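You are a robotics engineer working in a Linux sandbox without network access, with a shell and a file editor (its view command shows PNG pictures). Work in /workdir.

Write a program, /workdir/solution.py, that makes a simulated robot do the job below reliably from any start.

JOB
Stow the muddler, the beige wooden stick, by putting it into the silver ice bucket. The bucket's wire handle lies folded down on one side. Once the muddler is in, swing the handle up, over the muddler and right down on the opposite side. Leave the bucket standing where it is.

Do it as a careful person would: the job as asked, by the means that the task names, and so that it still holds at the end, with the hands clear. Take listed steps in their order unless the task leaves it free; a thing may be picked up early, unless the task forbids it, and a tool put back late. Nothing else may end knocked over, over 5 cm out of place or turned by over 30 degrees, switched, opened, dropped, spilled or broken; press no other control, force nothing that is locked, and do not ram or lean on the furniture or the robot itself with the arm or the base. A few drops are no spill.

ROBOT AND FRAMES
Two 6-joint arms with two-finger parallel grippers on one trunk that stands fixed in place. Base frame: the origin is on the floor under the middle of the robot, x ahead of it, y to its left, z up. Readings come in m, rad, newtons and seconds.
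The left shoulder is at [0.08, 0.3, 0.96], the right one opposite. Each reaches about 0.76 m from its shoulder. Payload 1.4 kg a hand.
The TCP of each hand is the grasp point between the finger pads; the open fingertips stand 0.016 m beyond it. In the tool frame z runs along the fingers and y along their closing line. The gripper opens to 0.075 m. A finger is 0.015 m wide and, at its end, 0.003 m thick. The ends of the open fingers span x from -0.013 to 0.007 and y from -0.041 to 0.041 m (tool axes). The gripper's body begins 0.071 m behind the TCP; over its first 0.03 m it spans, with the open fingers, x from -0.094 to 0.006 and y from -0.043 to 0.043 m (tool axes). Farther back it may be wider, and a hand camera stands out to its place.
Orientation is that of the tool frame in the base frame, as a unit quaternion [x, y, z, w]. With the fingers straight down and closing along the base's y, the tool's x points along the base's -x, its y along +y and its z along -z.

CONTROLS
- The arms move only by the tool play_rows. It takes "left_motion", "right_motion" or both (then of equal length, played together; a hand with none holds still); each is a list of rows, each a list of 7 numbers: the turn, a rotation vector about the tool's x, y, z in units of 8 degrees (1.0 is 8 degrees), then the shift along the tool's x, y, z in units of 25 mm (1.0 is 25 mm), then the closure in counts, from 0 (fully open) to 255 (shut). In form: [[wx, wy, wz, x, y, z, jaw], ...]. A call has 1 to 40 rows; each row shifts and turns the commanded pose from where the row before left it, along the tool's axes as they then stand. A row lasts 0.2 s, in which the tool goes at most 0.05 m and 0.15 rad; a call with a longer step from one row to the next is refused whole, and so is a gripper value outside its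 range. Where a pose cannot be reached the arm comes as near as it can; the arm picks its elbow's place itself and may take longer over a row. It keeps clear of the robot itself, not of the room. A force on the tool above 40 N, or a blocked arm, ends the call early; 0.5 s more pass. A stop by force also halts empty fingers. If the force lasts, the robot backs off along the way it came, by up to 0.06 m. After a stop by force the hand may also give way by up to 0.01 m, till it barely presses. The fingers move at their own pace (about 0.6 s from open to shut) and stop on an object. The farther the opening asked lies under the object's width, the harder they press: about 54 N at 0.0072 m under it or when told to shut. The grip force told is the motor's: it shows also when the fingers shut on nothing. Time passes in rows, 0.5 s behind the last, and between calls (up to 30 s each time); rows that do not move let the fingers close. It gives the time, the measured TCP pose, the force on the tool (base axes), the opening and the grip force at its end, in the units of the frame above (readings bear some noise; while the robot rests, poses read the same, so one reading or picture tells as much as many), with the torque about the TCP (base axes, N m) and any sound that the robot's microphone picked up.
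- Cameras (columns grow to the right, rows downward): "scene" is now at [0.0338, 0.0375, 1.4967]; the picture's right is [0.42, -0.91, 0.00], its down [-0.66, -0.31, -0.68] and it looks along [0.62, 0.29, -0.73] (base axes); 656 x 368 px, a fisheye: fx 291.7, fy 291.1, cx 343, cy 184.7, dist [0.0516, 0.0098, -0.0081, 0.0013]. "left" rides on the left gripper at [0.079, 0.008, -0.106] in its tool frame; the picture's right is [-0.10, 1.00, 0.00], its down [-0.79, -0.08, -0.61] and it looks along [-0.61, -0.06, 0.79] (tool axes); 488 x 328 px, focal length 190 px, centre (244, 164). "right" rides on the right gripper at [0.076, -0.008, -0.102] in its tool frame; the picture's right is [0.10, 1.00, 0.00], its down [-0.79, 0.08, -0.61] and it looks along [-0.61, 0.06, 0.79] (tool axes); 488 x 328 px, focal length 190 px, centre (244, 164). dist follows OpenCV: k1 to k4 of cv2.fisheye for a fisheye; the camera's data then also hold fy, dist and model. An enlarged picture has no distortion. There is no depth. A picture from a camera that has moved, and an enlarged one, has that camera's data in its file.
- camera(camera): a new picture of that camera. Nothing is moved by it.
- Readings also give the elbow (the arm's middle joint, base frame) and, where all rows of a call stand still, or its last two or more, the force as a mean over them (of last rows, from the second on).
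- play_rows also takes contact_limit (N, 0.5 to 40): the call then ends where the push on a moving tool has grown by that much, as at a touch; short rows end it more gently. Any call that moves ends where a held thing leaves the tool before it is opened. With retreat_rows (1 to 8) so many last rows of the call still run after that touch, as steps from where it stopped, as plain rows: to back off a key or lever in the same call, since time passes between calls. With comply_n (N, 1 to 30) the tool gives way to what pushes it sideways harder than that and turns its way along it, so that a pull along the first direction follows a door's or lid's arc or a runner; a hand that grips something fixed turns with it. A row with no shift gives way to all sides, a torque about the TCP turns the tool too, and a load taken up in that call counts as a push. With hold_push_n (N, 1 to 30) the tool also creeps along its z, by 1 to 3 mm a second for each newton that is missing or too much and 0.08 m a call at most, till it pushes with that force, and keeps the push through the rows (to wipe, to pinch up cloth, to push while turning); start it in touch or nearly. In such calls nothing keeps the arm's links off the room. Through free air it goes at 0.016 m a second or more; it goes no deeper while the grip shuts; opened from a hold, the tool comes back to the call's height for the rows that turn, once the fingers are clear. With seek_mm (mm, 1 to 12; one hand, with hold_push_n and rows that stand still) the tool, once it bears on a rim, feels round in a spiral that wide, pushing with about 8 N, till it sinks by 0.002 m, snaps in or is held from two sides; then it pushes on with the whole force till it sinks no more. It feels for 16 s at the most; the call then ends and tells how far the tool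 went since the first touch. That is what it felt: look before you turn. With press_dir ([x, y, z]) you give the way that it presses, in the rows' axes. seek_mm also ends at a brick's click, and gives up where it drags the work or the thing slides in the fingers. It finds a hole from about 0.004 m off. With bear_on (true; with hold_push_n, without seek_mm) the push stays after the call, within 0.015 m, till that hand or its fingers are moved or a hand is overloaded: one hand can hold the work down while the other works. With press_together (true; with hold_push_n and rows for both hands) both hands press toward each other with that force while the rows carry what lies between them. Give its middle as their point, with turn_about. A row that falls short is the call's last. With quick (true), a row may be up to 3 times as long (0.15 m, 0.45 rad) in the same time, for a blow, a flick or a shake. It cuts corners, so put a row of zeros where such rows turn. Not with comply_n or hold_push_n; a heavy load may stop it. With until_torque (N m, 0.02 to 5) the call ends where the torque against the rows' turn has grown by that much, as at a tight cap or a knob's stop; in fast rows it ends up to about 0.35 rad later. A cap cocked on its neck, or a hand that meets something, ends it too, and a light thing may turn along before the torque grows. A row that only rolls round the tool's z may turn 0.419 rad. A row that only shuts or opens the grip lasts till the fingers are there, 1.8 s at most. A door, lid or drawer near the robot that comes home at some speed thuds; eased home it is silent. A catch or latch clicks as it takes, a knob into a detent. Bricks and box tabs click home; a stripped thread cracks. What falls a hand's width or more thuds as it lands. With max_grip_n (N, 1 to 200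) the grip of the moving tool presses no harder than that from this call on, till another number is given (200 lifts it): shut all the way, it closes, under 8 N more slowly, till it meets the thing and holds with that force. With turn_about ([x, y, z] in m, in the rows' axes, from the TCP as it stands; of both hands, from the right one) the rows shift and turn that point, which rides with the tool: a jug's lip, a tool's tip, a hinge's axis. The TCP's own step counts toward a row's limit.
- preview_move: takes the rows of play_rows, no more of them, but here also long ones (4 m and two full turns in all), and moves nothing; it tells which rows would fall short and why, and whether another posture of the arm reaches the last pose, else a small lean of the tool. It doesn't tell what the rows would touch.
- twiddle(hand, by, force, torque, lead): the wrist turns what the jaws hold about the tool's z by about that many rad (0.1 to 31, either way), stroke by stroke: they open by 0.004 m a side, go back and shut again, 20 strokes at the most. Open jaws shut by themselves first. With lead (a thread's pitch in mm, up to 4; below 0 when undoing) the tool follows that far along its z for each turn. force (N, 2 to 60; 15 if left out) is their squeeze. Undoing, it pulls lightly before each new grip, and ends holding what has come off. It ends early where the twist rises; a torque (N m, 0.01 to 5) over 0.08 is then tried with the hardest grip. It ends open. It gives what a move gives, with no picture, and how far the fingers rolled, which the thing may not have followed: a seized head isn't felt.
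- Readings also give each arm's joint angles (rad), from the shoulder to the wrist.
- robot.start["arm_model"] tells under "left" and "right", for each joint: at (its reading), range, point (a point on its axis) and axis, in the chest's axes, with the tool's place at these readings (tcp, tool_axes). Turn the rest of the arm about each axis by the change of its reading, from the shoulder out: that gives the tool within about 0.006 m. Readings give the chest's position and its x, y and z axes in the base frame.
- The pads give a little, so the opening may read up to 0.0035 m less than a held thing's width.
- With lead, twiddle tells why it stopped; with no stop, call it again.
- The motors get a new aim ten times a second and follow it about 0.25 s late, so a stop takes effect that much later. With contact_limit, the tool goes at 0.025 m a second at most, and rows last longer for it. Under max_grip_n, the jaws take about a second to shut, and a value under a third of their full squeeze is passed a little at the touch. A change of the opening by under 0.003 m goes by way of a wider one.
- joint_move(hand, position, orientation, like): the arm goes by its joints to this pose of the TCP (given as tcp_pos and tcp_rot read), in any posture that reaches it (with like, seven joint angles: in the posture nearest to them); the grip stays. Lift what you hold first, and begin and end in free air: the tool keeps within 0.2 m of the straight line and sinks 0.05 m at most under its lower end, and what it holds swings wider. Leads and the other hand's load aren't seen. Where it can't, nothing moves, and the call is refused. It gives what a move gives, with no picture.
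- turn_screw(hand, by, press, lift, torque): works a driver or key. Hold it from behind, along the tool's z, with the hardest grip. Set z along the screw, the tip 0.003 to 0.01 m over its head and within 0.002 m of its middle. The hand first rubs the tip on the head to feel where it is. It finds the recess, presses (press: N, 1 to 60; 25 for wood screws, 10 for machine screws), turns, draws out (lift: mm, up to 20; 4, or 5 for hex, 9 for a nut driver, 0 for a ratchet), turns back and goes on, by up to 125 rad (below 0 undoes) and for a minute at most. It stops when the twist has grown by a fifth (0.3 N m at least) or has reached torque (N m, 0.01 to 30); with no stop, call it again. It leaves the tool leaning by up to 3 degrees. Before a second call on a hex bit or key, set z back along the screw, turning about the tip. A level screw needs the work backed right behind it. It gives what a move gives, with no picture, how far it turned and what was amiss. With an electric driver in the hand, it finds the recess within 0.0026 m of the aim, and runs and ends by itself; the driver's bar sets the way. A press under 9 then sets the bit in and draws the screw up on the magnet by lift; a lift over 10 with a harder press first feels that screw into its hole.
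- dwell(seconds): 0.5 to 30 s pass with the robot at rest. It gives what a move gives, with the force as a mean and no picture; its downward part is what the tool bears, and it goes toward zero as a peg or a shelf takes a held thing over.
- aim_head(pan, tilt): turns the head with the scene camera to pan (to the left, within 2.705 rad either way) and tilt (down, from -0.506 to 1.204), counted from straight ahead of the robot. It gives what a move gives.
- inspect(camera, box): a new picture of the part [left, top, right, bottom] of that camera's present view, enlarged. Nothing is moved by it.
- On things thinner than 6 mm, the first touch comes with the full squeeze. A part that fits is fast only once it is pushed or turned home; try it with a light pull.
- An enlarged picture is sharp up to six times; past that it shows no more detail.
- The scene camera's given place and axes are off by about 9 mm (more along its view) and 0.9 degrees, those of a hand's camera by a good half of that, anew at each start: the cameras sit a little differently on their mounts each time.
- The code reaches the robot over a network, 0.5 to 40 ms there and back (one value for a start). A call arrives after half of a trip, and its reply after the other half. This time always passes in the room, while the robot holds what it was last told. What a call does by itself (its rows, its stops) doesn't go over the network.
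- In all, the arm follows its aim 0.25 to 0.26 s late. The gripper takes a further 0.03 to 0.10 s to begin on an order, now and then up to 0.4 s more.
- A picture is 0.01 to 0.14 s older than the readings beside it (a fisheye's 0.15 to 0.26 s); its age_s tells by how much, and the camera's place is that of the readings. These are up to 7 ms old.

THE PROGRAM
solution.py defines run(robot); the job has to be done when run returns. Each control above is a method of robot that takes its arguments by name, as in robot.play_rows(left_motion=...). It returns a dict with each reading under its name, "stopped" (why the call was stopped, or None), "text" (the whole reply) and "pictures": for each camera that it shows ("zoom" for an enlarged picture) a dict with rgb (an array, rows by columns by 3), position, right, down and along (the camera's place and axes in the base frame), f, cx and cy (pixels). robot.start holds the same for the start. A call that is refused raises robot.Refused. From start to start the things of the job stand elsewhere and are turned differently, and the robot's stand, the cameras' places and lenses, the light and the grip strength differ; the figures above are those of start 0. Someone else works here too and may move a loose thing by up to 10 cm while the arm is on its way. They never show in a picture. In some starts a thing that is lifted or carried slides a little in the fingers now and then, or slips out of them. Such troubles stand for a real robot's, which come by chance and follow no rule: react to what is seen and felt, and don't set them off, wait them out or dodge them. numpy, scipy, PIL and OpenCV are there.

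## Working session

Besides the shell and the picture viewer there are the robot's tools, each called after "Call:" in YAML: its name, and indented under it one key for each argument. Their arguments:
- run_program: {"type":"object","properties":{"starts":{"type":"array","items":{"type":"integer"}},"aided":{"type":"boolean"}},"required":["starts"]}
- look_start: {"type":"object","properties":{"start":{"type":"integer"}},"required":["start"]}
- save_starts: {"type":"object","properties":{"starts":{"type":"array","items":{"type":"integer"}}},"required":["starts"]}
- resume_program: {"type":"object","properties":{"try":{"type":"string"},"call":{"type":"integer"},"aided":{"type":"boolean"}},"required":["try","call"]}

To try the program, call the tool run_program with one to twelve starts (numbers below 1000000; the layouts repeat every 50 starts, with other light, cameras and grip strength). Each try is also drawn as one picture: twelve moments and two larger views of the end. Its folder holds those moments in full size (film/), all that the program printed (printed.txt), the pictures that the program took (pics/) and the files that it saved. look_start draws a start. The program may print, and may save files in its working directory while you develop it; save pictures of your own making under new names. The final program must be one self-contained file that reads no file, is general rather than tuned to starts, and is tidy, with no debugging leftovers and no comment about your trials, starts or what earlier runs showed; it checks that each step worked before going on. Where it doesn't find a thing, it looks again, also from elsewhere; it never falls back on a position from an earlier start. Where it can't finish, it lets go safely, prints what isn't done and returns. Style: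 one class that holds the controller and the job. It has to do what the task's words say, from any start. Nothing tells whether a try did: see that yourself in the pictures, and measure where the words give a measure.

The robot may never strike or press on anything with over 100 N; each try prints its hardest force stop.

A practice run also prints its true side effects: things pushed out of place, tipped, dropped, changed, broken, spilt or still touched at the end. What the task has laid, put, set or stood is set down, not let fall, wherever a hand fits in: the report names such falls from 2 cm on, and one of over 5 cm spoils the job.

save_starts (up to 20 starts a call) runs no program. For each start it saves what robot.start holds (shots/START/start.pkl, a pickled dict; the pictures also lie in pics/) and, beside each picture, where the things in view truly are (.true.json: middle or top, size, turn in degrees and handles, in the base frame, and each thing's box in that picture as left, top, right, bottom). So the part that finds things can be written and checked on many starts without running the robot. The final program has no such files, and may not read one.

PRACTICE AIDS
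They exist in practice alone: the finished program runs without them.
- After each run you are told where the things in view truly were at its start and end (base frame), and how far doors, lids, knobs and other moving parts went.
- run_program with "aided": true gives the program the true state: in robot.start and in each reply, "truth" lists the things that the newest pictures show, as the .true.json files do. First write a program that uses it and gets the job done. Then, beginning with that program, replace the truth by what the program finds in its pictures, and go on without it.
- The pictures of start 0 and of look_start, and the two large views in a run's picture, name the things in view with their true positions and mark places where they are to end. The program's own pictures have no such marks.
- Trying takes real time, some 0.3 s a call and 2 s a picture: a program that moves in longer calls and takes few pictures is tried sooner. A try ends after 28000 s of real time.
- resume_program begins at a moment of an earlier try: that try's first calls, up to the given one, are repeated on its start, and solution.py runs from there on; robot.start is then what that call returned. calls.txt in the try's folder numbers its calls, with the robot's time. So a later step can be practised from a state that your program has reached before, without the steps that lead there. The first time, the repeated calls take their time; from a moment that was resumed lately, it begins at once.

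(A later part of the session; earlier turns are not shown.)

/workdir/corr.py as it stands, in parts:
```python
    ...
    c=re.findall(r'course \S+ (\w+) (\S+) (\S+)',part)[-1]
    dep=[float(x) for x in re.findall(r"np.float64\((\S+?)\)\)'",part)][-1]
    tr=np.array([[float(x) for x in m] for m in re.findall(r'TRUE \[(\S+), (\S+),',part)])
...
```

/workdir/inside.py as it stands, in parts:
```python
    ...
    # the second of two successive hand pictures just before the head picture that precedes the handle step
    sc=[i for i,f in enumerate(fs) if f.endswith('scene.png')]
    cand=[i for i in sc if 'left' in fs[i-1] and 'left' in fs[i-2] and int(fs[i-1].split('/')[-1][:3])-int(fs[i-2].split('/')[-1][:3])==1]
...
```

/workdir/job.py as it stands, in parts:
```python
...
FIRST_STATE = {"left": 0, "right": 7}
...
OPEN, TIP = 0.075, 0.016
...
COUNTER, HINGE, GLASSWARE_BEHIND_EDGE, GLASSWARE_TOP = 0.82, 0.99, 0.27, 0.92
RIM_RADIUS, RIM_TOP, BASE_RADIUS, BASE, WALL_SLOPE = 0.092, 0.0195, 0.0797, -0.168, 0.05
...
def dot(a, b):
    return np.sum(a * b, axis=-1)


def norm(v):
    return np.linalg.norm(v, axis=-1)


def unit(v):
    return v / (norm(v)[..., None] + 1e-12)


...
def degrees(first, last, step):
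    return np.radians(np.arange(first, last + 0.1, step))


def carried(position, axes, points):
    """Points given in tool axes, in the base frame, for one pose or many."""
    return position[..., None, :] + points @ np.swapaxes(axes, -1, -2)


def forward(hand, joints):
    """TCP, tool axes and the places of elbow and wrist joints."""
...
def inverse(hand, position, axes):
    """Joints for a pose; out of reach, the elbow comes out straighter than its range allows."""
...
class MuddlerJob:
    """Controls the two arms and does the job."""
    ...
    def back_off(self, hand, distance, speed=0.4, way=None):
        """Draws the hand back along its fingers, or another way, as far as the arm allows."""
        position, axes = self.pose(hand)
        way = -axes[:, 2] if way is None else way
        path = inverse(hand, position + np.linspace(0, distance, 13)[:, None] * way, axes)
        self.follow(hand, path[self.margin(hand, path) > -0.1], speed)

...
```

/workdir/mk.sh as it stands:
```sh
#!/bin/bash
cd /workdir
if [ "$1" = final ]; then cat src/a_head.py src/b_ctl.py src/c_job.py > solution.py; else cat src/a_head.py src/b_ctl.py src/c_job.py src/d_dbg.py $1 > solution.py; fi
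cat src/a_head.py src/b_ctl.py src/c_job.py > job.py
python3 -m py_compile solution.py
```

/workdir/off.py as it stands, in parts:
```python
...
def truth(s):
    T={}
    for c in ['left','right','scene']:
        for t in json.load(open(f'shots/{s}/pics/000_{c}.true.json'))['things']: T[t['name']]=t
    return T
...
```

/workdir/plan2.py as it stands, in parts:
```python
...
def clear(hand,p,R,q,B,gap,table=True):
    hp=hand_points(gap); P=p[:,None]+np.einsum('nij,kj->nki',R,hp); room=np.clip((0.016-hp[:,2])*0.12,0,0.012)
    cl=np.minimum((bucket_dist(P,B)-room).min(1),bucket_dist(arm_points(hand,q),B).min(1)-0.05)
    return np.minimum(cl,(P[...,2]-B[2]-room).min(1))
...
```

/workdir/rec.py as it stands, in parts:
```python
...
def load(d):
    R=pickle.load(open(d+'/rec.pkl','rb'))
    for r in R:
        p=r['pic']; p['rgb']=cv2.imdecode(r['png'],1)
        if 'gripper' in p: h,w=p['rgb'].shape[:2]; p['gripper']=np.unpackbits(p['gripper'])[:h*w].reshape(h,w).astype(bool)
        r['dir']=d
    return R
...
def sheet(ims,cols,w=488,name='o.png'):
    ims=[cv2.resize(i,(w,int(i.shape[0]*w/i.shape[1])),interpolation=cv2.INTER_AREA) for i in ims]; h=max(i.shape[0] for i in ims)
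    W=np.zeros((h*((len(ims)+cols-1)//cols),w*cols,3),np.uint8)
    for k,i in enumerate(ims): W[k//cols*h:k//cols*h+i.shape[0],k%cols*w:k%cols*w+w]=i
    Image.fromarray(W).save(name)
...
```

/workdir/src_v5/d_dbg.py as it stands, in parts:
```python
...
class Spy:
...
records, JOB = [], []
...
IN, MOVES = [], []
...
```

```bash
cd /workdir && cat > src/x_probe.py <<'E'

SIGHTS = []
_sb2 = MuddlerJob.sight_bucket
def sb2(s, hand):
    entry = dict(hand=hand, side=s.side, reading={k: v for k, v in s.reading.items() if k not in ("pictures", "truth", "arm_model")},
                 state=s.state.copy(), spread=s.spread.copy(), lens={k: v.copy() for k, v in s.lens_shift.items()}, held=hand in s.held)
    raw, cam = [], s.robot.camera
    def camera(**k):
        r = cam(**k); raw.append(dict(r["pictures"][hand])); return r
    s.robot.camera = camera
    try: r = _sb2(s, hand)
    finally: del s.robot.camera
    if raw:
        raw[0]["rgb"] = cv2.imencode(".png", np.ascontiguousarray(raw[0]["rgb"]))[1]
        entry["pic"] = raw[0]; entry["after"] = s.state.copy(); SIGHTS.append(entry)
    return r
MuddlerJob.sight_bucket = sb2
class Stop(Exception): pass
_slide = MuddlerJob.slide
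def slide(s, hand, position, axes=None, speed=0.4, gap=None):
    _slide(s, hand, position, axes, speed, gap)
    if IN and speed == 0.2:
        IN.clear()
        inward = unit((s.bucket - position) * [1, 1, 0])
        out = []
        for depth in (0, 0.015, 0.018, 0.021):
            if depth: _slide(s, hand, position + depth * inward, axes, 0.1)
            s.robot.camera(camera=hand)
            t, h = s.robot.truth["ice bucket"], s.robot.truth["ice bucket handle"]
            out.append(dict(reading={k: v for k, v in s.reading.items() if k not in ("pictures", "truth", "arm_model")}, bucket=dict(t), handle=dict(h)))
        pickle.dump(dict(sights=SIGHTS, probes=out, hand=hand, state=s.state.copy(), inward=inward), open("probe.pkl", "wb"))
        s.back_off(hand, 0.03)
        raise Stop
MuddlerJob.slide = slide
def run(robot):
    job = MuddlerJob(Spy(robot)); JOB.append(job)
    try: job.run()
    except Stop: pass
E
./mk.sh src/x_probe.py
```

```text
(no output)
```

Call:
run_program:
  starts: [42,47,61,62,32,35,27,55,50,74,39,22]
  aided: true

```text
start 42: the program ran to its end; ended at 256 s after 100 calls; force stops 0; side effects: none; picture: runs/043_start42/film.png
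truly, at the start (base frame, m): muddler middle [0.538, -0.152, 0.834], turned 115.0 degrees; ice bucket middle [0.572, 0.144, 0.915], turned -66.0 degrees; ice bucket handle middle [0.513, 0.119, 0.987], turned to 93.0 degrees (shut 93.0, open -93.0); tumbler middle [0.807, -0.32, 0.866], turned -90.0 degrees; tumbler middle [0.795, -0.2, 0.866], turned -90.0 degrees; tumbler middle [0.795, -0.44, 0.866], turned -90.0 degrees; bar spoon middle [0.755, 0.106, 0.824], turned -88.0 degrees; garnish dish middle [0.795, 0.48, 0.835], turned -88.0 degrees; jigger middle [0.78, -0.085, 0.864], turned -90.0 degrees
truly, at the end (base frame, m): muddler middle [0.569, 0.142, 0.904], turned -31.0 degrees; ice bucket middle [0.578, 0.145, 0.915], turned -65.0 degrees; ice bucket handle middle [0.52, 0.118, 0.987], turned to 93.0 degrees (shut 93.0, open -93.0); soda button middle [0.615, -0.69, 0.861], slid to -0.0 (shut 0.0, open 0.004); bar spoon middle [0.755, 0.106, 0.824], turned -88.0 degrees; cola button middle [0.615, -0.749, 0.861], slid to -0.0 (shut 0.0, open 0.004); tumbler middle [0.795, -0.44, 0.866], turned -90.0 degrees; jigger middle [0.78, -0.085, 0.864], turned -90.0 degrees; tumbler middle [0.807, -0.32, 0.866], turned -90.0 degrees; top tool unit drawer middle [0.73, 0.028, 0.692], slid to 0.0 (shut 0.0, open 0.475); coaster middle [0.81, -0.56, 0.823], turned -90.0 degrees; mixer main switch middle [0.61, -0.822, 0.866], turned to 90.0 degrees (shut 0.0, open 90.0)
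truly, parts that move: ice bucket handle turns from 93 (shut) to -93 (open) degrees: 93 at the start, 93 to 93 on the way, 93 at the end; soda button slides from 0 (shut) to 4 (open) mm: -0 at the start, -0 to -0 on the way, -0 at the end; cola button slides from 0 (shut) to 4 (open) mm: -0 at the start, -0 to -0 on the way, -0 at the end; mixer main switch turns from 0 (shut) to 90 (open) degrees: 90 at the start, 90 to 90 on the way, 90 at the end; top tool unit drawer slides from 0 (shut) to 475 (open) mm: 0 at the start, 0 to 0 on the way, 0 at the end; second tool unit drawer slides from 0 (shut) to 475 (open) mm: 0 at the start, 0 to 0 on the way, 0 at the end

start 47: the program ran to its end; ended at 250 s after 100 calls; force stops 0; side effects: none; picture: runs/043_start47/film.png
truly, at the start (base frame, m): muddler middle [0.63, -0.181, 0.834], turned 127.0 degrees; ice bucket middle [0.606, 0.148, 0.915], turned -98.0 degrees; ice bucket handle middle [0.543, 0.158, 0.987], turned to 93.0 degrees (shut 93.0, open -93.0); jigger middle [0.78, -0.285, 0.864], turned -90.0 degrees; garnish dish middle [0.795, 0.28, 0.835], turned -88.0 degrees; top tool unit drawer middle [0.73, -0.172, 0.692], slid to 0.0 (shut 0.0, open 0.475); tumbler middle [0.795, -0.4, 0.866], turned -90.0 degrees; shot glass middle [0.785, 0.48, 0.85], turned -90.0 degrees
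truly, at the end (base frame, m): ice bucket middle [0.609, 0.148, 0.915], turned -98.0 degrees; ice bucket handle middle [0.546, 0.158, 0.987], turned to 93.0 degrees (shut 93.0, open -93.0); cocktail cherry middle [0.811, 0.214, 0.833], turned 110.0 degrees; bar spoon middle [0.755, 0.018, 0.824], turned -88.0 degrees; garnish dish middle [0.795, 0.28, 0.835], turned -88.0 degrees; cocktail cherry middle [0.811, 0.282, 0.833], turned 10.0 degrees; tumbler middle [0.795, -0.4, 0.866], turned -90.0 degrees; cocktail cherry middle [0.811, 0.35, 0.833], turned -90.0 degrees; jigger middle [0.78, -0.285, 0.864], turned -90.0 degrees; tumbler middle [0.807, -0.52, 0.866], turned -90.0 degrees; tumbler middle [0.795, -0.64, 0.866], turned -90.0 degrees
truly, parts that move: ice bucket handle turns from 93 (shut) to -93 (open) degrees: 93 at the start, 93 to 93 on the way, 93 at the end; top tool unit drawer slides from 0 (shut) to 475 (open) mm: 0 at the start, 0 to 0 on the way, 0 at the end; second tool unit drawer slides from 0 (shut) to 475 (open) mm: 0 at the start, 0 to 0 on the way, 0 at the end; third tool unit drawer slides from 0 (shut) to 475 (open) mm: 0 at the start, 0 to 0 on the way, 0 at the end

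start 61: the program ran to its end; ended at 241 s after 100 calls; force stops 0; side effects: none; picture: runs/043_start61/film.png
truly, at the start (base frame, m): muddler middle [0.689, -0.199, 0.834], turned 2.0 degrees; ice bucket middle [0.588, 0.141, 0.915], turned -96.0 degrees; ice bucket handle middle [0.525, 0.149, 0.987], turned to 93.0 degrees (shut 93.0, open -93.0); jigger middle [0.78, -0.285, 0.864], turned -90.0 degrees; garnish dish middle [0.795, 0.28, 0.835], turned -88.0 degrees; top tool unit drawer middle [0.73, -0.172, 0.692], slid to 0.0 (shut 0.0, open 0.475); tumbler middle [0.795, -0.4, 0.866], turned -90.0 degrees; shot glass middle [0.785, 0.48, 0.85], turned -90.0 degrees
truly, at the end (base frame, m): muddler middle [0.586, 0.138, 0.901], turned 177.0 degrees; ice bucket middle [0.589, 0.141, 0.915], turned -96.0 degrees; ice bucket handle middle [0.526, 0.149, 0.987], turned to 93.0 degrees (shut 93.0, open -93.0); bar spoon middle [0.755, 0.02, 0.824], turned -88.0 degrees; cocktail cherry middle [0.779, 0.316, 0.833], turned -40.0 degrees; garnish dish middle [0.795, 0.28, 0.835], turned -88.0 degrees; tumbler middle [0.795, -0.4, 0.866], turned -90.0 degrees; jigger middle [0.78, -0.285, 0.864], turned -90.0 degrees; cocktail cherry middle [0.811, 0.35, 0.833], turned -90.0 degrees; tumbler middle [0.807, -0.52, 0.866], turned -90.0 degrees; tumbler middle [0.795, -0.64, 0.866], turned -90.0 degrees
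truly, parts that move: ice bucket handle turns from 93 (shut) to -93 (open) degrees: 93 at the start, 93 to 93 on the way, 93 at the end; top tool unit drawer slides from 0 (shut) to 475 (open) mm: 0 at the start, 0 to 0 on the way, 0 at the end; second tool unit drawer slides from 0 (shut) to 475 (open) mm: 0 at the start, 0 to 0 on the way, 0 at the end; third tool unit drawer slides from 0 (shut) to 475 (open) mm: 0 at the start, 0 to 0 on the way, 0 at the end

start 62: the program ran to its end; ended at 244 s after 101 calls; force stops 0; side effects: none; picture: runs/043_start62/film.png
truly, at the start (base frame, m): muddler middle [0.602, -0.274, 0.834], turned 1.0 degrees; ice bucket middle [0.613, 0.081, 0.915], turned -100.0 degrees; ice bucket handle middle [0.55, 0.093, 0.987], turned to 93.0 degrees (shut 93.0, open -93.0); jigger middle [0.78, -0.285, 0.864], turned -90.0 degrees; garnish dish middle [0.795, 0.28, 0.835], turned -88.0 degrees; bar spoon middle [0.755, -0.096, 0.824], turned -88.0 degrees; top tool unit drawer middle [0.73, -0.172, 0.692], slid to 0.0 (shut 0.0, open 0.475); tumbler middle [0.795, -0.4, 0.866], turned -90.0 degrees; shot glass middle [0.785, 0.48, 0.85], turned -90.0 degrees
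truly, at the end (base frame, m): muddler middle [0.614, 0.084, 0.902], turned 166.0 degrees; ice bucket middle [0.616, 0.081, 0.915], turned -100.0 degrees; ice bucket handle middle [0.553, 0.093, 0.987], turned to 93.0 degrees (shut 93.0, open -93.0); cocktail cherry middle [0.779, 0.248, 0.833], turned 60.0 degrees; bar spoon middle [0.755, -0.096, 0.824], turned -88.0 degrees; garnish dish middle [0.795, 0.28, 0.835], turned -88.0 degrees; tumbler middle [0.795, -0.4, 0.866], turned -90.0 degrees; cocktail cherry middle [0.779, 0.316, 0.833], turned -40.0 degrees; cocktail cherry middle [0.811, 0.282, 0.833], turned 10.0 degrees; jigger middle [0.78, -0.285, 0.864], turned -90.0 degrees; tumbler middle [0.807, -0.52, 0.866], turned -90.0 degrees; tumbler middle [0.795, -0.64, 0.866], turned -90.0 degrees
truly, parts that move: ice bucket handle turns from 93 (shut) to -93 (open) degrees: 93 at the start, 93 to 93 on the way, 93 at the end; top tool unit drawer slides from 0 (shut) to 475 (open) mm: 0 at the start, 0 to 0 on the way, 0 at the end; second tool unit drawer slides from 0 (shut) to 475 (open) mm: 0 at the start, 0 to 0 on the way, 0 at the end

start 32: the program ran to its end; ended at 249 s after 99 calls; force stops 0; side effects: none; picture: runs/043_start32/film.png
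truly, at the start (base frame, m): muddler middle [0.648, -0.114, 0.834], turned -55.0 degrees; ice bucket middle [0.599, 0.17, 0.915], turned -116.0 degrees; ice bucket handle middle [0.542, 0.199, 0.987], turned to 93.0 degrees (shut 93.0, open -93.0); jigger middle [0.78, -0.285, 0.864], turned -90.0 degrees; garnish dish middle [0.795, 0.28, 0.835], turned -88.0 degrees; top tool unit drawer middle [0.73, -0.172, 0.692], slid to 0.0 (shut 0.0, open 0.475); tumbler middle [0.795, -0.4, 0.866], turned -90.0 degrees; cocktail cherry middle [0.811, 0.282, 0.833], turned 10.0 degrees; bar spoon middle [0.755, -0.068, 0.824], turned -88.0 degrees; shot glass middle [0.785, 0.48, 0.85], turned -90.0 degrees
truly, at the end (base frame, m): muddler middle [0.604, 0.17, 0.902], turned 150.0 degrees; ice bucket middle [0.605, 0.167, 0.915], turned -116.0 degrees; ice bucket handle middle [0.548, 0.196, 0.987], turned to 93.0 degrees (shut 93.0, open -93.0); garnish dish middle [0.795, 0.28, 0.835], turned -88.0 degrees; cocktail cherry middle [0.811, 0.282, 0.833], turned 10.0 degrees; cocktail cherry middle [0.811, 0.35, 0.833], turned -90.0 degrees; tumbler middle [0.795, -0.4, 0.866], turned -90.0 degrees; jigger middle [0.78, -0.285, 0.864], turned -90.0 degrees; tumbler middle [0.807, -0.52, 0.866], turned -90.0 degrees; shot glass middle [0.785, 0.48, 0.85], turned -90.0 degrees; tumbler middle [0.795, -0.64, 0.866], turned -90.0 degrees; bar spoon middle [0.755, -0.068, 0.824], turned -88.0 degrees
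truly, parts that move: ice bucket handle turns from 93 (shut) to -93 (open) degrees: 93 at the start, 93 to 93 on the way, 93 at the end; top tool unit drawer slides from 0 (shut) to 475 (open) mm: 0 at the start, 0 to 0 on the way, 0 at the end; second tool unit drawer slides from 0 (shut) to 475 (open) mm: 0 at the start, 0 to 0 on the way, 0 at the end; third tool unit drawer slides from 0 (shut) to 475 (open) mm: 0 at the start, 0 to 0 on the way, 0 at the end

start 35: the program ran to its end; ended at 241 s after 100 calls; force stops 0; side effects: none; picture: runs/043_start35/film.png
truly, at the start (base frame, m): muddler middle [0.688, -0.207, 0.834], turned -116.0 degrees; ice bucket middle [0.626, 0.175, 0.915], turned -72.0 degrees; ice bucket handle middle [0.565, 0.157, 0.987], turned to 93.0 degrees (shut 93.0, open -93.0); jigger middle [0.83, -0.285, 0.864], turned -90.0 degrees; top tool unit drawer middle [0.78, -0.172, 0.692], slid to 0.0 (shut 0.0, open 0.475)
truly, at the end (base frame, m): ice bucket middle [0.634, 0.178, 0.915], turned -73.0 degrees; ice bucket handle middle [0.573, 0.161, 0.987], turned to 93.0 degrees (shut 93.0, open -93.0); garnish dish middle [0.845, 0.28, 0.835], turned -88.0 degrees; cocktail cherry middle [0.861, 0.282, 0.833], turned 10.0 degrees; cocktail cherry middle [0.861, 0.35, 0.833], turned -90.0 degrees; tumbler middle [0.845, -0.4, 0.866], turned -90.0 degrees; jigger middle [0.83, -0.285, 0.864], turned -90.0 degrees; bar spoon middle [0.866, -0.04, 0.824], turned -88.0 degrees; tumbler middle [0.857, -0.52, 0.866], turned -90.0 degrees
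truly, parts that move: ice bucket handle turns from 93 (shut) to -93 (open) degrees: 93 at the start, 93 to 93 on the way, 93 at the end; top tool unit drawer slides from 0 (shut) to 475 (open) mm: 0 at the start, 0 to 0 on the way, 0 at the end; second tool unit drawer slides from 0 (shut) to 475 (open) mm: 0 at the start, 0 to 0 on the way, 0 at the end; third tool unit drawer slides from 0 (shut) to 475 (open) mm: 0 at the start, 0 to 0 on the way, 0 at the end

start 27: the program ran to its end; ended at 223 s after 97 calls; force stops 0; side effects: none; picture: runs/043_start27/film.png
truly, at the start (base frame, m): muddler middle [0.605, -0.303, 0.834], turned 82.0 degrees; ice bucket middle [0.622, 0.015, 0.915], turned -60.0 degrees; ice bucket handle middle [0.566, -0.016, 0.987], turned to 93.0 degrees (shut 93.0, open -93.0); jigger middle [0.83, -0.285, 0.864], turned -90.0 degrees; top tool unit drawer middle [0.78, -0.172, 0.692], slid to 0.0 (shut 0.0, open 0.475)
truly, at the end (base frame, m): muddler middle [0.626, 0.014, 0.902], turned 155.0 degrees; ice bucket middle [0.63, 0.016, 0.915], turned -59.0 degrees; ice bucket handle middle [0.574, -0.015, 0.987], turned to 93.0 degrees (shut 93.0, open -93.0); bar spoon middle [0.805, -0.086, 0.824], turned -88.0 degrees; cocktail cherry middle [0.861, 0.214, 0.833], turned 110.0 degrees; top tool unit drawer middle [0.78, -0.172, 0.692], slid to 0.0 (shut 0.0, open 0.475); jigger middle [0.83, -0.285, 0.864], turned -90.0 degrees; tumbler middle [0.845, -0.4, 0.866], turned -90.0 degrees
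truly, parts that move: ice bucket handle turns from 93 (shut) to -93 (open) degrees: 93 at the start, 93 to 93 on the way, 93 at the end; top tool unit drawer slides from 0 (shut) to 475 (open) mm: 0 at the start, 0 to 0 on the way, 0 at the end; second tool unit drawer slides from 0 (shut) to 475 (open) mm: 0 at the start, 0 to 0 on the way, 0 at the end

start 55: the program ran to its end; ended at 245 s after 101 calls; force stops 0; side effects: none; picture: runs/043_start55/film.png
truly, at the start (base frame, m): muddler middle [0.569, -0.284, 0.834], turned -140.0 degrees; ice bucket middle [0.572, 0.001, 0.915], turned -87.0 degrees; ice bucket handle middle [0.508, -0.001, 0.987], turned to 93.0 degrees (shut 93.0, open -93.0); garnish dish middle [0.795, 0.23, 0.835], turned -88.0 degrees; shot glass middle [0.785, 0.43, 0.85], turned -90.0 degrees; shot glass middle [0.785, 0.51, 0.85], turned -90.0 degrees
truly, at the end (base frame, m): muddler middle [0.582, 0.008, 0.905], turned -62.0 degrees; ice bucket middle [0.58, 0.002, 0.915], turned -88.0 degrees; ice bucket handle middle [0.517, 0.001, 0.987], turned to 93.0 degrees (shut 93.0, open -93.0); ice cube middle [0.637, -0.021, 0.836], turned -16.0 degrees; bar spoon middle [0.787, -0.09, 0.824], turned -88.0 degrees; jigger middle [0.78, -0.335, 0.864], turned -90.0 degrees; tumbler middle [0.795, -0.45, 0.866], turned -90.0 degrees; cocktail cherry middle [0.779, 0.198, 0.833], turned 60.0 degrees; cocktail cherry middle [0.811, 0.164, 0.833], turned 110.0 degrees; tumbler middle [0.807, -0.57, 0.866], turned -90.0 degrees; garnish dish middle [0.795, 0.23, 0.835], turned -88.0 degrees; cocktail cherry middle [0.811, 0.232, 0.833], turned 10.0 degrees
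truly, parts that move: ice bucket handle turns from 93 (shut) to -93 (open) degrees: 93 at the start, 93 to 93 on the way, 93 at the end; top tool unit drawer slides from 0 (shut) to 475 (open) mm: 0 at the start, 0 to 0 on the way, 0 at the end; second tool unit drawer slides from 0 (shut) to 475 (open) mm: 0 at the start, 0 to 0 on the way, 0 at the end

start 50: the program ran to its end; ended at 248 s after 106 calls; force stops 0; side effects: none; picture: runs/043_start50/film.png
truly, at the start (base frame, m): muddler middle [0.555, -0.191, 0.834], turned 97.0 degrees; ice bucket middle [0.579, 0.13, 0.915], turned -50.0 degrees; ice bucket handle middle [0.53, 0.09, 0.987], turned to 93.0 degrees (shut 93.0, open -93.0); jigger middle [0.78, -0.285, 0.864], turned -90.0 degrees; top tool unit drawer middle [0.73, -0.172, 0.692], slid to 0.0 (shut 0.0, open 0.475); garnish dish middle [0.795, 0.28, 0.835], turned -88.0 degrees; tumbler middle [0.795, -0.4, 0.866], turned -90.0 degrees; shot glass middle [0.785, 0.48, 0.85], turned -90.0 degrees; bar spoon middle [0.755, -0.014, 0.824], turned -88.0 degrees
truly, at the end (base frame, m): muddler middle [0.586, 0.134, 0.903], turned 160.0 degrees; ice bucket middle [0.587, 0.133, 0.915], turned -49.0 degrees; ice bucket handle middle [0.538, 0.093, 0.987], turned to 93.0 degrees (shut 93.0, open -93.0); bar spoon middle [0.755, -0.014, 0.824], turned -88.0 degrees; tumbler middle [0.795, -0.4, 0.866], turned -90.0 degrees; garnish dish middle [0.795, 0.28, 0.835], turned -88.0 degrees; jigger middle [0.78, -0.285, 0.864], turned -90.0 degrees; cocktail cherry middle [0.779, 0.316, 0.833], turned -40.0 degrees; cocktail cherry middle [0.811, 0.282, 0.833], turned 10.0 degrees; tumbler middle [0.807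, -0.52, 0.866], turned -90.0 degrees; cocktail cherry middle [0.811, 0.35, 0.833], turned -90.0 degrees
truly, parts that move: ice bucket handle turns from 93 (shut) to -93 (open) degrees: 93 at the start, 93 to 93 on the way, 93 at the end; top tool unit drawer slides from 0 (shut) to 475 (open) mm: 0 at the start, 0 to 0 on the way, 0 at the end; second tool unit drawer slides from 0 (shut) to 475 (open) mm: 0 at the start, 0 to 0 on the way, 0 at the end; third tool unit drawer slides from 0 (shut) to 475 (open) mm: 0 at the start, 0 to 0 on the way, 0 at the end

start 74: the program ran to its end; ended at 227 s after 99 calls; force stops 0; side effects: none; picture: runs/043_start74/film.png
truly, at the start (base frame, m): muddler middle [0.622, -0.088, 0.834], turned -113.0 degrees; ice bucket middle [0.568, 0.146, 0.915], turned -167.0 degrees; ice bucket handle middle [0.555, 0.208, 0.987], turned to 93.0 degrees (shut 93.0, open -93.0); jigger middle [0.78, -0.285, 0.864], turned -90.0 degrees; garnish dish middle [0.795, 0.28, 0.835], turned -88.0 degrees; top tool unit drawer middle [0.73, -0.172, 0.692], slid to 0.0 (shut 0.0, open 0.475); tumbler middle [0.795, -0.4, 0.866], turned -90.0 degrees; cocktail cherry middle [0.811, 0.282, 0.833], turned 10.0 degrees; shot glass middle [0.785, 0.48, 0.85], turned -90.0 degrees
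truly, at the end (base frame, m): muddler middle [0.567, 0.15, 0.904], turned -20.0 degrees; ice bucket middle [0.57, 0.142, 0.915], turned -168.0 degrees; ice bucket handle middle [0.558, 0.205, 0.987], turned to 93.0 degrees (shut 93.0, open -93.0); cocktail cherry middle [0.779, 0.248, 0.833], turned 60.0 degrees; cocktail cherry middle [0.779, 0.316, 0.833], turned -40.0 degrees; garnish dish middle [0.795, 0.28, 0.835], turned -88.0 degrees; cocktail cherry middle [0.811, 0.282, 0.833], turned 10.0 degrees; cocktail cherry middle [0.811, 0.35, 0.833], turned -90.0 degrees; tumbler middle [0.795, -0.4, 0.866], turned -90.0 degrees; jigger middle [0.78, -0.285, 0.864], turned -90.0 degrees; tumbler middle [0.807, -0.52, 0.866], turned -90.0 degrees; tumbler middle [0.795, -0.64, 0.866], turned -90.0 degrees; bar spoon middle [0.783, -0.04, 0.824], turned -88.0 degrees
truly, parts that move: ice bucket handle turns from 93 (shut) to -93 (open) degrees: 93 at the start, 93 to 93 on the way, 93 at the end; top tool unit drawer slides from 0 (shut) to 475 (open) mm: 0 at the start, 0 to 0 on the way, 0 at the end; second tool unit drawer slides from 0 (shut) to 475 (open) mm: 0 at the start, 0 to 0 on the way, 0 at the end; third tool unit drawer slides from 0 (shut) to 475 (open) mm: 0 at the start, 0 to 0 on the way, 0 at the end

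start 39: the program ran to its end; ended at 251 s after 104 calls; force stops 0; side effects: none; picture: runs/043_start39/film.png
truly, at the start (base frame, m): muddler middle [0.668, -0.23, 0.834], turned -117.0 degrees; ice bucket middle [0.555, 0.083, 0.915], turned -90.0 degrees; ice bucket handle middle [0.491, 0.084, 0.987], turned to 93.0 degrees (shut 93.0, open -93.0); jigger middle [0.78, -0.285, 0.864], turned -90.0 degrees; garnish dish middle [0.795, 0.28, 0.835], turned -88.0 degrees; top tool unit drawer middle [0.73, -0.172, 0.692], slid to 0.0 (shut 0.0, open 0.475); tumbler middle [0.795, -0.4, 0.866], turned -90.0 degrees
truly, at the end (base frame, m): muddler middle [0.558, 0.078, 0.903], turned 9.0 degrees; ice bucket middle [0.563, 0.083, 0.915], turned -89.0 degrees; ice bucket handle middle [0.5, 0.083, 0.987], turned to 93.0 degrees (shut 93.0, open -93.0); tumbler middle [0.795, -0.4, 0.866], turned -90.0 degrees; jigger middle [0.78, -0.285, 0.864], turned -90.0 degrees; cocktail cherry middle [0.779, 0.248, 0.833], turned 60.0 degrees; tumbler middle [0.807, -0.52, 0.866], turned -90.0 degrees; cocktail cherry middle [0.811, 0.214, 0.833], turned 110.0 degrees; bar spoon middle [0.806, -0.04, 0.824], turned -88.0 degrees; garnish dish middle [0.795, 0.28, 0.835], turned -88.0 degrees; cocktail cherry middle [0.779, 0.316, 0.833], turned -40.0 degrees; cocktail cherry middle [0.811, 0.282, 0.833], turned 10.0 degrees; tumbler middle [0.795, -0.64, 0.866], turned -90.0 degrees
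truly, parts that move: ice bucket handle turns from 93 (shut) to -93 (open) degrees: 93 at the start, 93 to 93 on the way, 93 at the end; top tool unit drawer slides from 0 (shut) to 475 (open) mm: 0 at the start, 0 to 0 on the way, 0 at the end; second tool unit drawer slides from 0 (shut) to 475 (open) mm: 0 at the start, 0 to 0 on the way, 0 at the end; third tool unit drawer slides from 0 (shut) to 475 (open) mm: 0 at the start, 0 to 0 on the way, 0 at the end

start 22: the program ran to its end; ended at 288 s after 118 calls; force stops 0; side effects: muddler was let fall 4 cm into its place; picture: runs/043_start22/film.png
truly, at the start (base frame, m): muddler middle [0.609, -0.303, 0.834], turned -150.0 degrees; ice bucket middle [0.606, -0.015, 0.915], turned -86.0 degrees; ice bucket handle middle [0.542, -0.019, 0.987], turned to 93.0 degrees (shut 93.0, open -93.0); jigger middle [0.78, -0.285, 0.864], turned -90.0 degrees; garnish dish middle [0.795, 0.28, 0.835], turned -88.0 degrees; top tool unit drawer middle [0.73, -0.172, 0.692], slid to 0.0 (shut 0.0, open 0.475); bar spoon middle [0.755, -0.093, 0.824], turned -88.0 degrees; tumbler middle [0.795, -0.4, 0.866], turned -90.0 degrees
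truly, at the end (base frame, m): muddler middle [0.608, -0.008, 0.904], turned -61.0 degrees; ice bucket middle [0.608, -0.014, 0.915], turned -86.0 degrees; ice bucket handle middle [0.545, -0.017, 0.987], turned to 93.0 degrees (shut 93.0, open -93.0); ice cube middle [0.665, -0.033, 0.836], turned -31.0 degrees; bar spoon middle [0.755, -0.093, 0.824], turned -88.0 degrees; shot glass middle [0.785, 0.48, 0.85], turned -90.0 degrees; shot glass middle [0.785, 0.56, 0.85], turned -90.0 degrees; jigger middle [0.78, -0.285, 0.864], turned -90.0 degrees; cocktail cherry middle [0.811, 0.35, 0.833], turned -90.0 degrees; top tool unit drawer middle [0.73, -0.172, 0.692], slid to 0.0 (shut 0.0, open 0.475); garnish dish middle [0.795, 0.28, 0.835], turned -88.0 degrees; cocktail cherry middle [0.811, 0.214, 0.833], turned 110.0 degrees; cocktail cherry middle [0.811, 0.282, 0.833], turned 10.0 degrees
truly, parts that move: ice bucket handle turns from 93 (shut) to -93 (open) degrees: 93 at the start, 93 to 93 on the way, 93 at the end; top tool unit drawer slides from 0 (shut) to 475 (open) mm: 0 at the start, 0 to 0 on the way, 0 at the end; second tool unit drawer slides from 0 (shut) to 475 (open) mm: 0 at the start, 0 to 0 on the way, 0 at the end
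```

```bash
cd /workdir && cat > probe.py <<'E'
import glob,pickle,sys
from job import *
import job as J
np.set_printoptions(precision=1,suppress=True,linewidth=200)
def tip_depth(hand,reading,state):
    """how far the lower fingertip is believed to be inside the wall"""
    q=inverse(hand,np.array(reading[hand+'_tcp_pos']),Rotation.from_quat(reading[hand+'_tcp_rot']).as_matrix())+state[FIRST_STATE[hand]:FIRST_STATE[hand]+6]
    p,a,_=forward(hand,q); g=reading[hand+'_finger_gap']
    pts=carried(p,a,np.array([[x,s*(g/2+t),TIP] for x in(-0.005,0.006) for s in(1,-1) for t in (0,)]))
    pts=pts[pts[:,2]<HINGE]; rel=pts-np.r_[state[-2:],HINGE]
    return (BASE_RADIUS+WALL_SLOPE*(rel[:,2]-BASE)-norm(rel[:,:2])).max()
def error(P,state):
    h=P['hand']; b0=np.array(P['probes'][0]['bucket']['centre'])
    d=np.array([tip_depth(h,p['reading'],state) for p in P['probes'][1:]])
    sh=np.array([(np.array(p['bucket']['centre'])-b0)@P['inward'] for p in P['probes'][1:]])
    ok=sh>0.0005
    return 1000*d,1000*sh,1000*(sh-d)[ok].mean()
if __name__=='__main__':
    for d in sorted(glob.glob('runs/043_start*')):
        P=pickle.load(open(d+'/probe.pkl','rb')); h=P['hand']
        dd,sh,e=error(P,P['state'])
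        print(d[-2:],h[0],'believed',dd,'true shift',sh,'err %.1f'%e,'depth %.1f'%(1000*P['state'][FIRST_STATE[h]+6]),'F',np.array([np.dot(p['reading'][h+'_force'],P['inward']) for p in P['probes']]))
E
python3 -W ignore probe.py; grep -n -E "EXC|!!|> |let_go|check_hold" runs/043_start22/log.txt | cut -c1-170 | sed 's/  */ /g' | head -30
```

```text
22 r believed [1.8 2.9 4.4] true shift [0. 1. 2.] err -2.1 depth -0.5 F [-5.  -5.7 -6.  -5.7]
27 l believed [-2.   2.9  5.3] true shift [1.  5.1 8. ] err 2.6 depth 4.1 F [-5.5 -5.1 -4.8 -5.4]
32 l believed [3.6 6.7 9.4] true shift [0.9 4.5 6.7] err -2.6 depth -0.6 F [-3.4 -6.  -6.1 -5.8]
35 l believed [-0.8  3.   5.4] true shift [3.2 6.3 8.5] err 3.5 depth 6.4 F [-3.8 -5.1 -5.6 -6.4]
39 l believed [1.2 4.4 6.5] true shift [3. 6. 8.] err 1.6 depth 4.6 F [-4.5 -4.1 -4.9 -5.5]
42 l believed [3.5 5.8 8.6] true shift [1.  2.9 6.1] err -2.6 depth -2.4 F [-2.5 -4.8 -5.3 -4.8]
47 l believed [1.8 2.7 4.9] true shift [0. 1. 3.] err -1.8 depth 0.6 F [-3.5 -5.1 -6.  -6.2]
50 l believed [-0.2  4.8  7.1] true shift [1.8 6.3 8.5] err 1.6 depth 5.2 F [-3.  -3.3 -4.4 -3.7]
55 l believed [1.  4.4 7.9] true shift [2. 5. 8.] err 0.6 depth 2.8 F [-4.7 -5.6 -6.7 -4.8]
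61 l believed [2.4 4.2 5.6] true shift [0. 0. 1.] err -4.6 depth 0.5 F [-5.5 -4.1 -5.6 -6.4]
62 l believed [1.2 2.4 4. ] true shift [0. 1. 3.] err -1.3 depth -0.0 F [-3.9 -6.1 -8.1 -5.9]
74 l believed [2.1 4.2 6.6] true shift [0.  2.2 4.5] err -2.0 depth -0.7 F [-0.8 -3.  -3.  -3.9]
1: > prepare () call 0 t 0.0
6: > get_bearings () call 6 t 5.8
8: > survey (left, 3) call 9 t 7.1
17: > survey (right, 3) call 19 t 53.1
28: > stow () call 29 t 100.7
32: > pick (right, ([ 0.6106 -0.3149 0.833 ], [0.8477 0.5305 0. ])) call 32 t 101.8
46: - check_hold #44 None ([-0.014 0. 0.0099], [-0.8699 -0.0036 0.4933]) 0.3s
57: > hand_over (right, 0.6109) call 44 t 124.1
61: - check_hold #46 None ([-0.0137 -0.0013 0.0105], [-0.8374 -0.0185 0.5463]) 0.3s
74: - check_hold #58 None ([ 0.0466 -0.0007 0.0668], [-0.5619 0.0002 -0.8272]) 0.5s
77: > put_in (left) call 58 t 169.3
81: - check_hold #61 None ([ 0.0485 -0.0014 0.0643], [-0.5213 0.0048 -0.8534]) 0.3s
83: > survey (left, 1) call 62 t 182.7
90: - check_hold #66 None ([ 0.0533 -0.0014 0.0598], [-0.5708 0.0049 -0.8211]) 0.4s
94: - check_hold #69 None ([ 0.0544 -0.002 0.0589], [-0.611 0.0082 -0.7916]) 0.2s
99: !! 73 play_rows None ["left hand out of reach, approached as far as the arm can: row 1 (row 1: the arm can't take that pose from this posture; short by 0.0 m and 
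100: EXC stow RuntimeError('a move of the left arm failed: out of reach') 637
101: > draw_back () call 73 t 215.8
105: > stow () call 77 t 227.2
107: > look_inside (left) call 85 t 232.5
113: > fold_over () call 90 t 245.8
114: > draw_back () call 90 t 245.8
120: > swing () call 96 t 258.8
144: EXC fold_over Stop() 1459
```

```bash
cd /workdir && sed -n 77,106p runs/043_start22/log.txt | cut -c1-420 | sed 's/np.float64//g; s/array//g; s/  */ /g; s/true (\[[^)]*)//' | grep -v "^ *[<>] survey"
```

```text
 > put_in (left) call 58 t 169.3
 - plan_entry #58 (2.0559, (-0.9948, 0.0000, 0.6109, 0.3840)) 0.4s
 . follow left #60 [0.53 0.099 1.196] err [ 0.2 1.4 -3.4] F [3.9, -0.3, 2.0] gap 0.0206
 - sight_stick #61 ([0.5511 0.064 1.1241], [-0.3222 0.5093 0.798 ]) ('true', ([0.551, 0.064, 1.122], -57.0, 116), [0.99]) 0.3s
 - check_hold #61 None ([ 0.0485 -0.0014 0.0643], [-0.5213 0.0048 -0.8534]) 0.3s
 - sight_bucket #62 None ('B [ 0.6023 -0.0145]  side -177 bias (([-0.1, 0.1, 0.3, 0.7, 0.4, -0.9]), (-1.0))', [0.5, 0.52, 0.52]) 0.8s
 . follow left #63 [0.558 0.017 1.064] err [-1.3 1. -0.2] F [-2.2, 2.0, -1.4] gap 0.0206
 - sight_bucket #64 arr(180,) ('B [ 0.602 -0.0144]  side -177 bias (([-0. , 0.1, 0.3, 0.8, 0.4, -0.9]), (-1.4))', [0.85, 0.85]) 0.3s
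 - plan_entry #64 (1.6734, (-0.9948, 0.0000, 0.7854, 0.4189)) 0.7s
 . follow left #65 [0.519 0.115 1.18 ] err [ 1. -1.1 -0.7] F [4.7, -0.4, 2.0] gap 0.0206
 - sight_stick #66 ([0.5446 0.0754 1.1131], [-0.3649 0.5534 0.7488]) ('true', ([0.546, 0.074, 1.112], -56.0, 120), [0.99]) 0.4s
 - check_hold #66 None ([ 0.0533 -0.0014 0.0598], [-0.5708 0.0049 -0.8211]) 0.4s
 - sight_bucket #67 None ('B [ 0.602 -0.0144]  side -177 bias (([-0. , 0.1, 0.3, 0.8, 0.4, -0.9]), (-1.4))', [0.0, 0.28, 0.38]) 1.2s
 . follow left #68 [0.552 0.065 1.118] err [ 0.2 0.7 -0.7] F [-3.2, 1.2, -1.7] gap 0.0206
 - sight_stick #69 ([0.5722 0.032 1.047 ], [-0.3098 0.4751 0.8236]) ('true', ([0.575, 0.033, 1.047], -56.0, 116), [1.0]) 0.2s
 - check_hold #69 None ([ 0.0544 -0.002 0.0589], [-0.611 0.0082 -0.7916]) 0.2s
 - sight_bucket #70 arr(180,) ('B [ 0.602 -0.0144]  side -177 bias (([-0. , 0.1, 0.2, 0.8, 0.4, -0.9]), (-1.2))', [0.89]) 0.1s
 . follow left #71 [0.588 0.01 1.042] err [ 0.1 0.8 -2.2] F [-6.2, 2.5, -2.9] gap 0.0205
 - sight_bucket #71 None ('B [ 0.602 -0.0144]  side -177 bias (([-0. , 0.1, 0.2, 0.8, 0.4, -0.9]), (-1.2))', []) 0.0s
 . follow left #72 [ 0.599 -0.007 0.996] err [ 4.8 -3.3 24.4] F [-4.5, 2.7, 0.7] gap 0.0205
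 !! 73 play_rows None ["left hand out of reach, approached as far as the arm can: row 1 (row 1: the arm can't take that pose from this posture; short by 0.0 m and 0.052 rad)"]
 EXC stow RuntimeError('a move of the left arm failed: out of reach') 637
 > draw_back () call 73 t 215.8
 . follow left #74 [0.44 0.43 1. ] err [ -3.6 -1.4 -27. ] F [4.5, 1.4, 1.6] gap 0.0264
 . follow right #76 [ 0.44 -0.43 1. ] err [ 1. -0.4 -1.8] F [-0.7, 0.5, -1.6] gap 0.0486
 < draw_back #77 2.4s
 > stow () call 77 t 227.2
 - find_muddler #85 None ('true', ([0.606, -0.008, 0.904], -61.0, 99), []) 0.2s
```

```bash
cd /workdir && cat > down.py <<'E'
import glob,re,sys,numpy as np
out=[]
for d in sorted(sum([glob.glob(f'runs/{r}_start*') for r in sys.argv[1:]],[])):
    T=open(d+'/log.txt').read()
    for part in T.split('> put_in')[1:]:
        part=re.split(r'- grip|!!',part)[0]
        f=re.findall(r'follow \w+ #\d+ \[(.*?)\] err \[(.*?)\] F \[(.*?)\] gap (\S+)',part)
        pl=re.findall(r'plan_entry #\d+ \(\S+, \((\S+), (\S+), (\S+), (\S+)\)\)',part)
        if f and float(f[-1][0].split()[2])<1.03: out.append((float(f[-1][1].split()[2]),d[5:].replace('_start',':'),round(1000*float(f[-1][3])),round(np.degrees(float(pl[-1][3])))))
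print(' '.join('%.0f(%s g%d l%d)'%o for o in sorted(out)))
E
python3 down.py 033 034 037 039 042 043; ls runs/043_start22/pics | grep png | tr '\n' ' ' | sed 's/.png//g' | cut -c250-; ls runs/043_start22/film
```

```text
-2(034:78 g26 l22) -2(043:62 g25 l22) -2(039:62 g24 l22) -2(037:53 g20 l22) -2(043:32 g25 l22) -1(039:60 g24 l22) -1(043:61 g25 l22) -1(033:34 g25 l22) -0(033:32 g25 l22) -0(033:33 g20 l24) -0(037:58 g25 l24) -0(033:27 g25 l22) -0(037:51 g24 l22) 0(039:61 g25 l22) 0(037:54 g25 l24) 0(039:64 g26 l22) 1(043:50 g25 l24) 1(043:27 g24 l22) 1(039:75 g24 l22) 1(039:81 g21 l22) 1(043:74 g21 l22) 2(034:38 g25 l24) 2(034:39 g21 l24) 2(043:39 g20 l24) 2(042:41 g21 l24) 2(034:36 g20 l24) 2(037:56 g21 l22) 2(043:47 g20 l24) 2(043:35 g21 l22) 2(039:59 g20 l24) 3(034:50 g20 l24) 3(042:42 g21 l24) 3(042:47 g20 l24) 3(043:42 g20 l22) 3(034:37 g21 l24) 3(037:55 g20 l22) 3(033:30 g21 l24) 3(037:57 g21 l22) 3(037:52 g20 l22) 4(039:71 g21 l24) 4(043:55 g20 l22) 4(033:28 g21 l22) 23(033:22 g21 l22) 24(034:74 g21 l22) 24(043:22 g20 l24) 26(034:35 g21 l22) 37(033:26 g20 l22)
9_left 080_left 082_left 085_left 086_left 088_left 089_left 100_scene 102_scene 104_scene 106_scene 111_left 112_left 118_scene 119_zoom 121_left 124_right 125_right 128_right 129_right 131_right 132_right 134_right 135_right 137_right 139_right 141_right 
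00_0s.png
01_13s.png
02_44s.png
03_66s.png
04_99s.png
05_119s.png
06_149s.png
07_181s.png
08_224s.png
09_231s.png
10_259s.png
11_288s.png
```

```bash
cd /workdir && cat > foot.py <<'E'
from rec import *
import re
ims=[]
for d in ('033_start22','034_start74','043_start22','034_start35','033_start26'):
    T=open(f'runs/{d}/log.txt').read(); part=T.split('> put_in')[1].split('> fold_over')[0]
    print(d,re.findall(r'plan_entry #\d+ (.*?\)\))',part)[-1],[' '.join(x.split()) for x in re.findall(r'follow \w+ #\d+ (\[.*?\] err \[.*?\] F \[.*?\])',part.split('- grip')[0].split('!!')[0])[-2:]], re.findall(r"B (\[.*?\]) true \((\[.*?\]), (\S+),.*?side (\S+)",part)[0])
    fs=sorted(glob.glob(f'runs/{d}/pics/*.png')); sc=[i for i,f in enumerate(fs) if f.endswith('scene.png')]
    i=[i for i in sc if 'left' in fs[i-1] and 'left' in fs[i-2] and int(fs[i-1].split('/')[-1][:3])-int(fs[i-2].split('/')[-1][:3])==1][0]
    im=np.array(Image.open(fs[i-1]).convert('RGB'))[0:190,130:370]; im=(255*(im/255)**0.6).astype(np.uint8); im=cv2.resize(im,None,fx=2,fy=2,interpolation=cv2.INTER_CUBIC)
    cv2.putText(im,d,(3,14),0,0.5,(255,0,255),1); ims.append(im)
    if d!='043_start22':
        R=load('runs/'+d); print('   last muddler',{k:R[-1]['truth']['muddler'][k] for k in ('centre','yaw','tilt')})
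sheet(ims,3,w=420)
E
python3 -W ignore foot.py
```

```text
033_start22 (1.5206, (-0.9774, 0.0000, 0.6109, 0.3840)) ['[0.593 0.001 1.041] err [-3. 0.4 0.9] F [-0.4, 0.1, 1.6]', '[ 0.601 -0.012 0.992] err [ 5.3 -4.3 22.8] F [-2.3, 0.9, 3.8]'] ('[ 0.602 -0.014]', '[0.606, -0.015, 0.915]', '-176.0', '-176')
   last muddler {'centre': [0.612, -0.007, 0.904], 'yaw': -58.0, 'tilt': 103}
034_start74 (-0.1204, (5.9516, 0.0000, 0.6109, 0.3840)) ['[0.538 0.151 1.048] err [ 0.3 -0.7 1.8] F [-3.8, 0.9, -2.2]', '[0.553 0.146 0.999] err [ 4.6 -2.4 23.6] F [-6.8, 2.2, 3.9]'] ('[0.5611 0.1425]', '[0.568, 0.146, 0.915]', '103.0', '101')
   last muddler {'centre': [0.549, 0.159, 0.916], 'yaw': -19.0, 'tilt': 104}
043_start22 (1.6734, (-0.9948, 0.0000, 0.7854, 0.4189)) ['[0.588 0.01 1.042] err [ 0.1 0.8 -2.2] F [-6.2, 2.5, -2.9]', '[ 0.599 -0.007 0.996] err [ 4.8 -3.3 24.4] F [-4.5, 2.7, 0.7]'] ('[ 0.6023 -0.0145]', '[0.606, -0.015, 0.915]', '-176.0', '-177')
034_start35 (0.7049, (0.2618, 0.0000, 0.7854, 0.3840)) ['[0.599 0.155 1.043] err [-2.4 0.1 -0.6] F [-4.9, 1.1, -1.9]', '[0.621 0.161 0.998] err [ 7.6 0.6 25.8] F [-6.5, 1.5, 1.3]'] ('[0.6266 0.1667]', '[0.626, 0.175, 0.915]', '-162.0', '-165')
   last muddler {'centre': [0.627, 0.174, 0.904], 'yaw': 5.0, 'tilt': 85}
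033_start26 (6.4980, (6.3181, 0.0873, 0.6109, 0.3840)) ['[0.618 0.028 1.02 ] err [ 0.2 1.2 -0. ] F [-1.8, 0.3, 0.7]', '[0.628 0.032 0.961] err [ 1.9 -4. 36.6] F [-6.3, 1.1, 5.5]'] ('[0.6534 0.0251]', '[0.635, 0.019, 0.915]', '123.0', '122')
   last muddler {'centre': [0.617, 0.006, 0.915], 'yaw': 7.0, 'tilt': 56}
```

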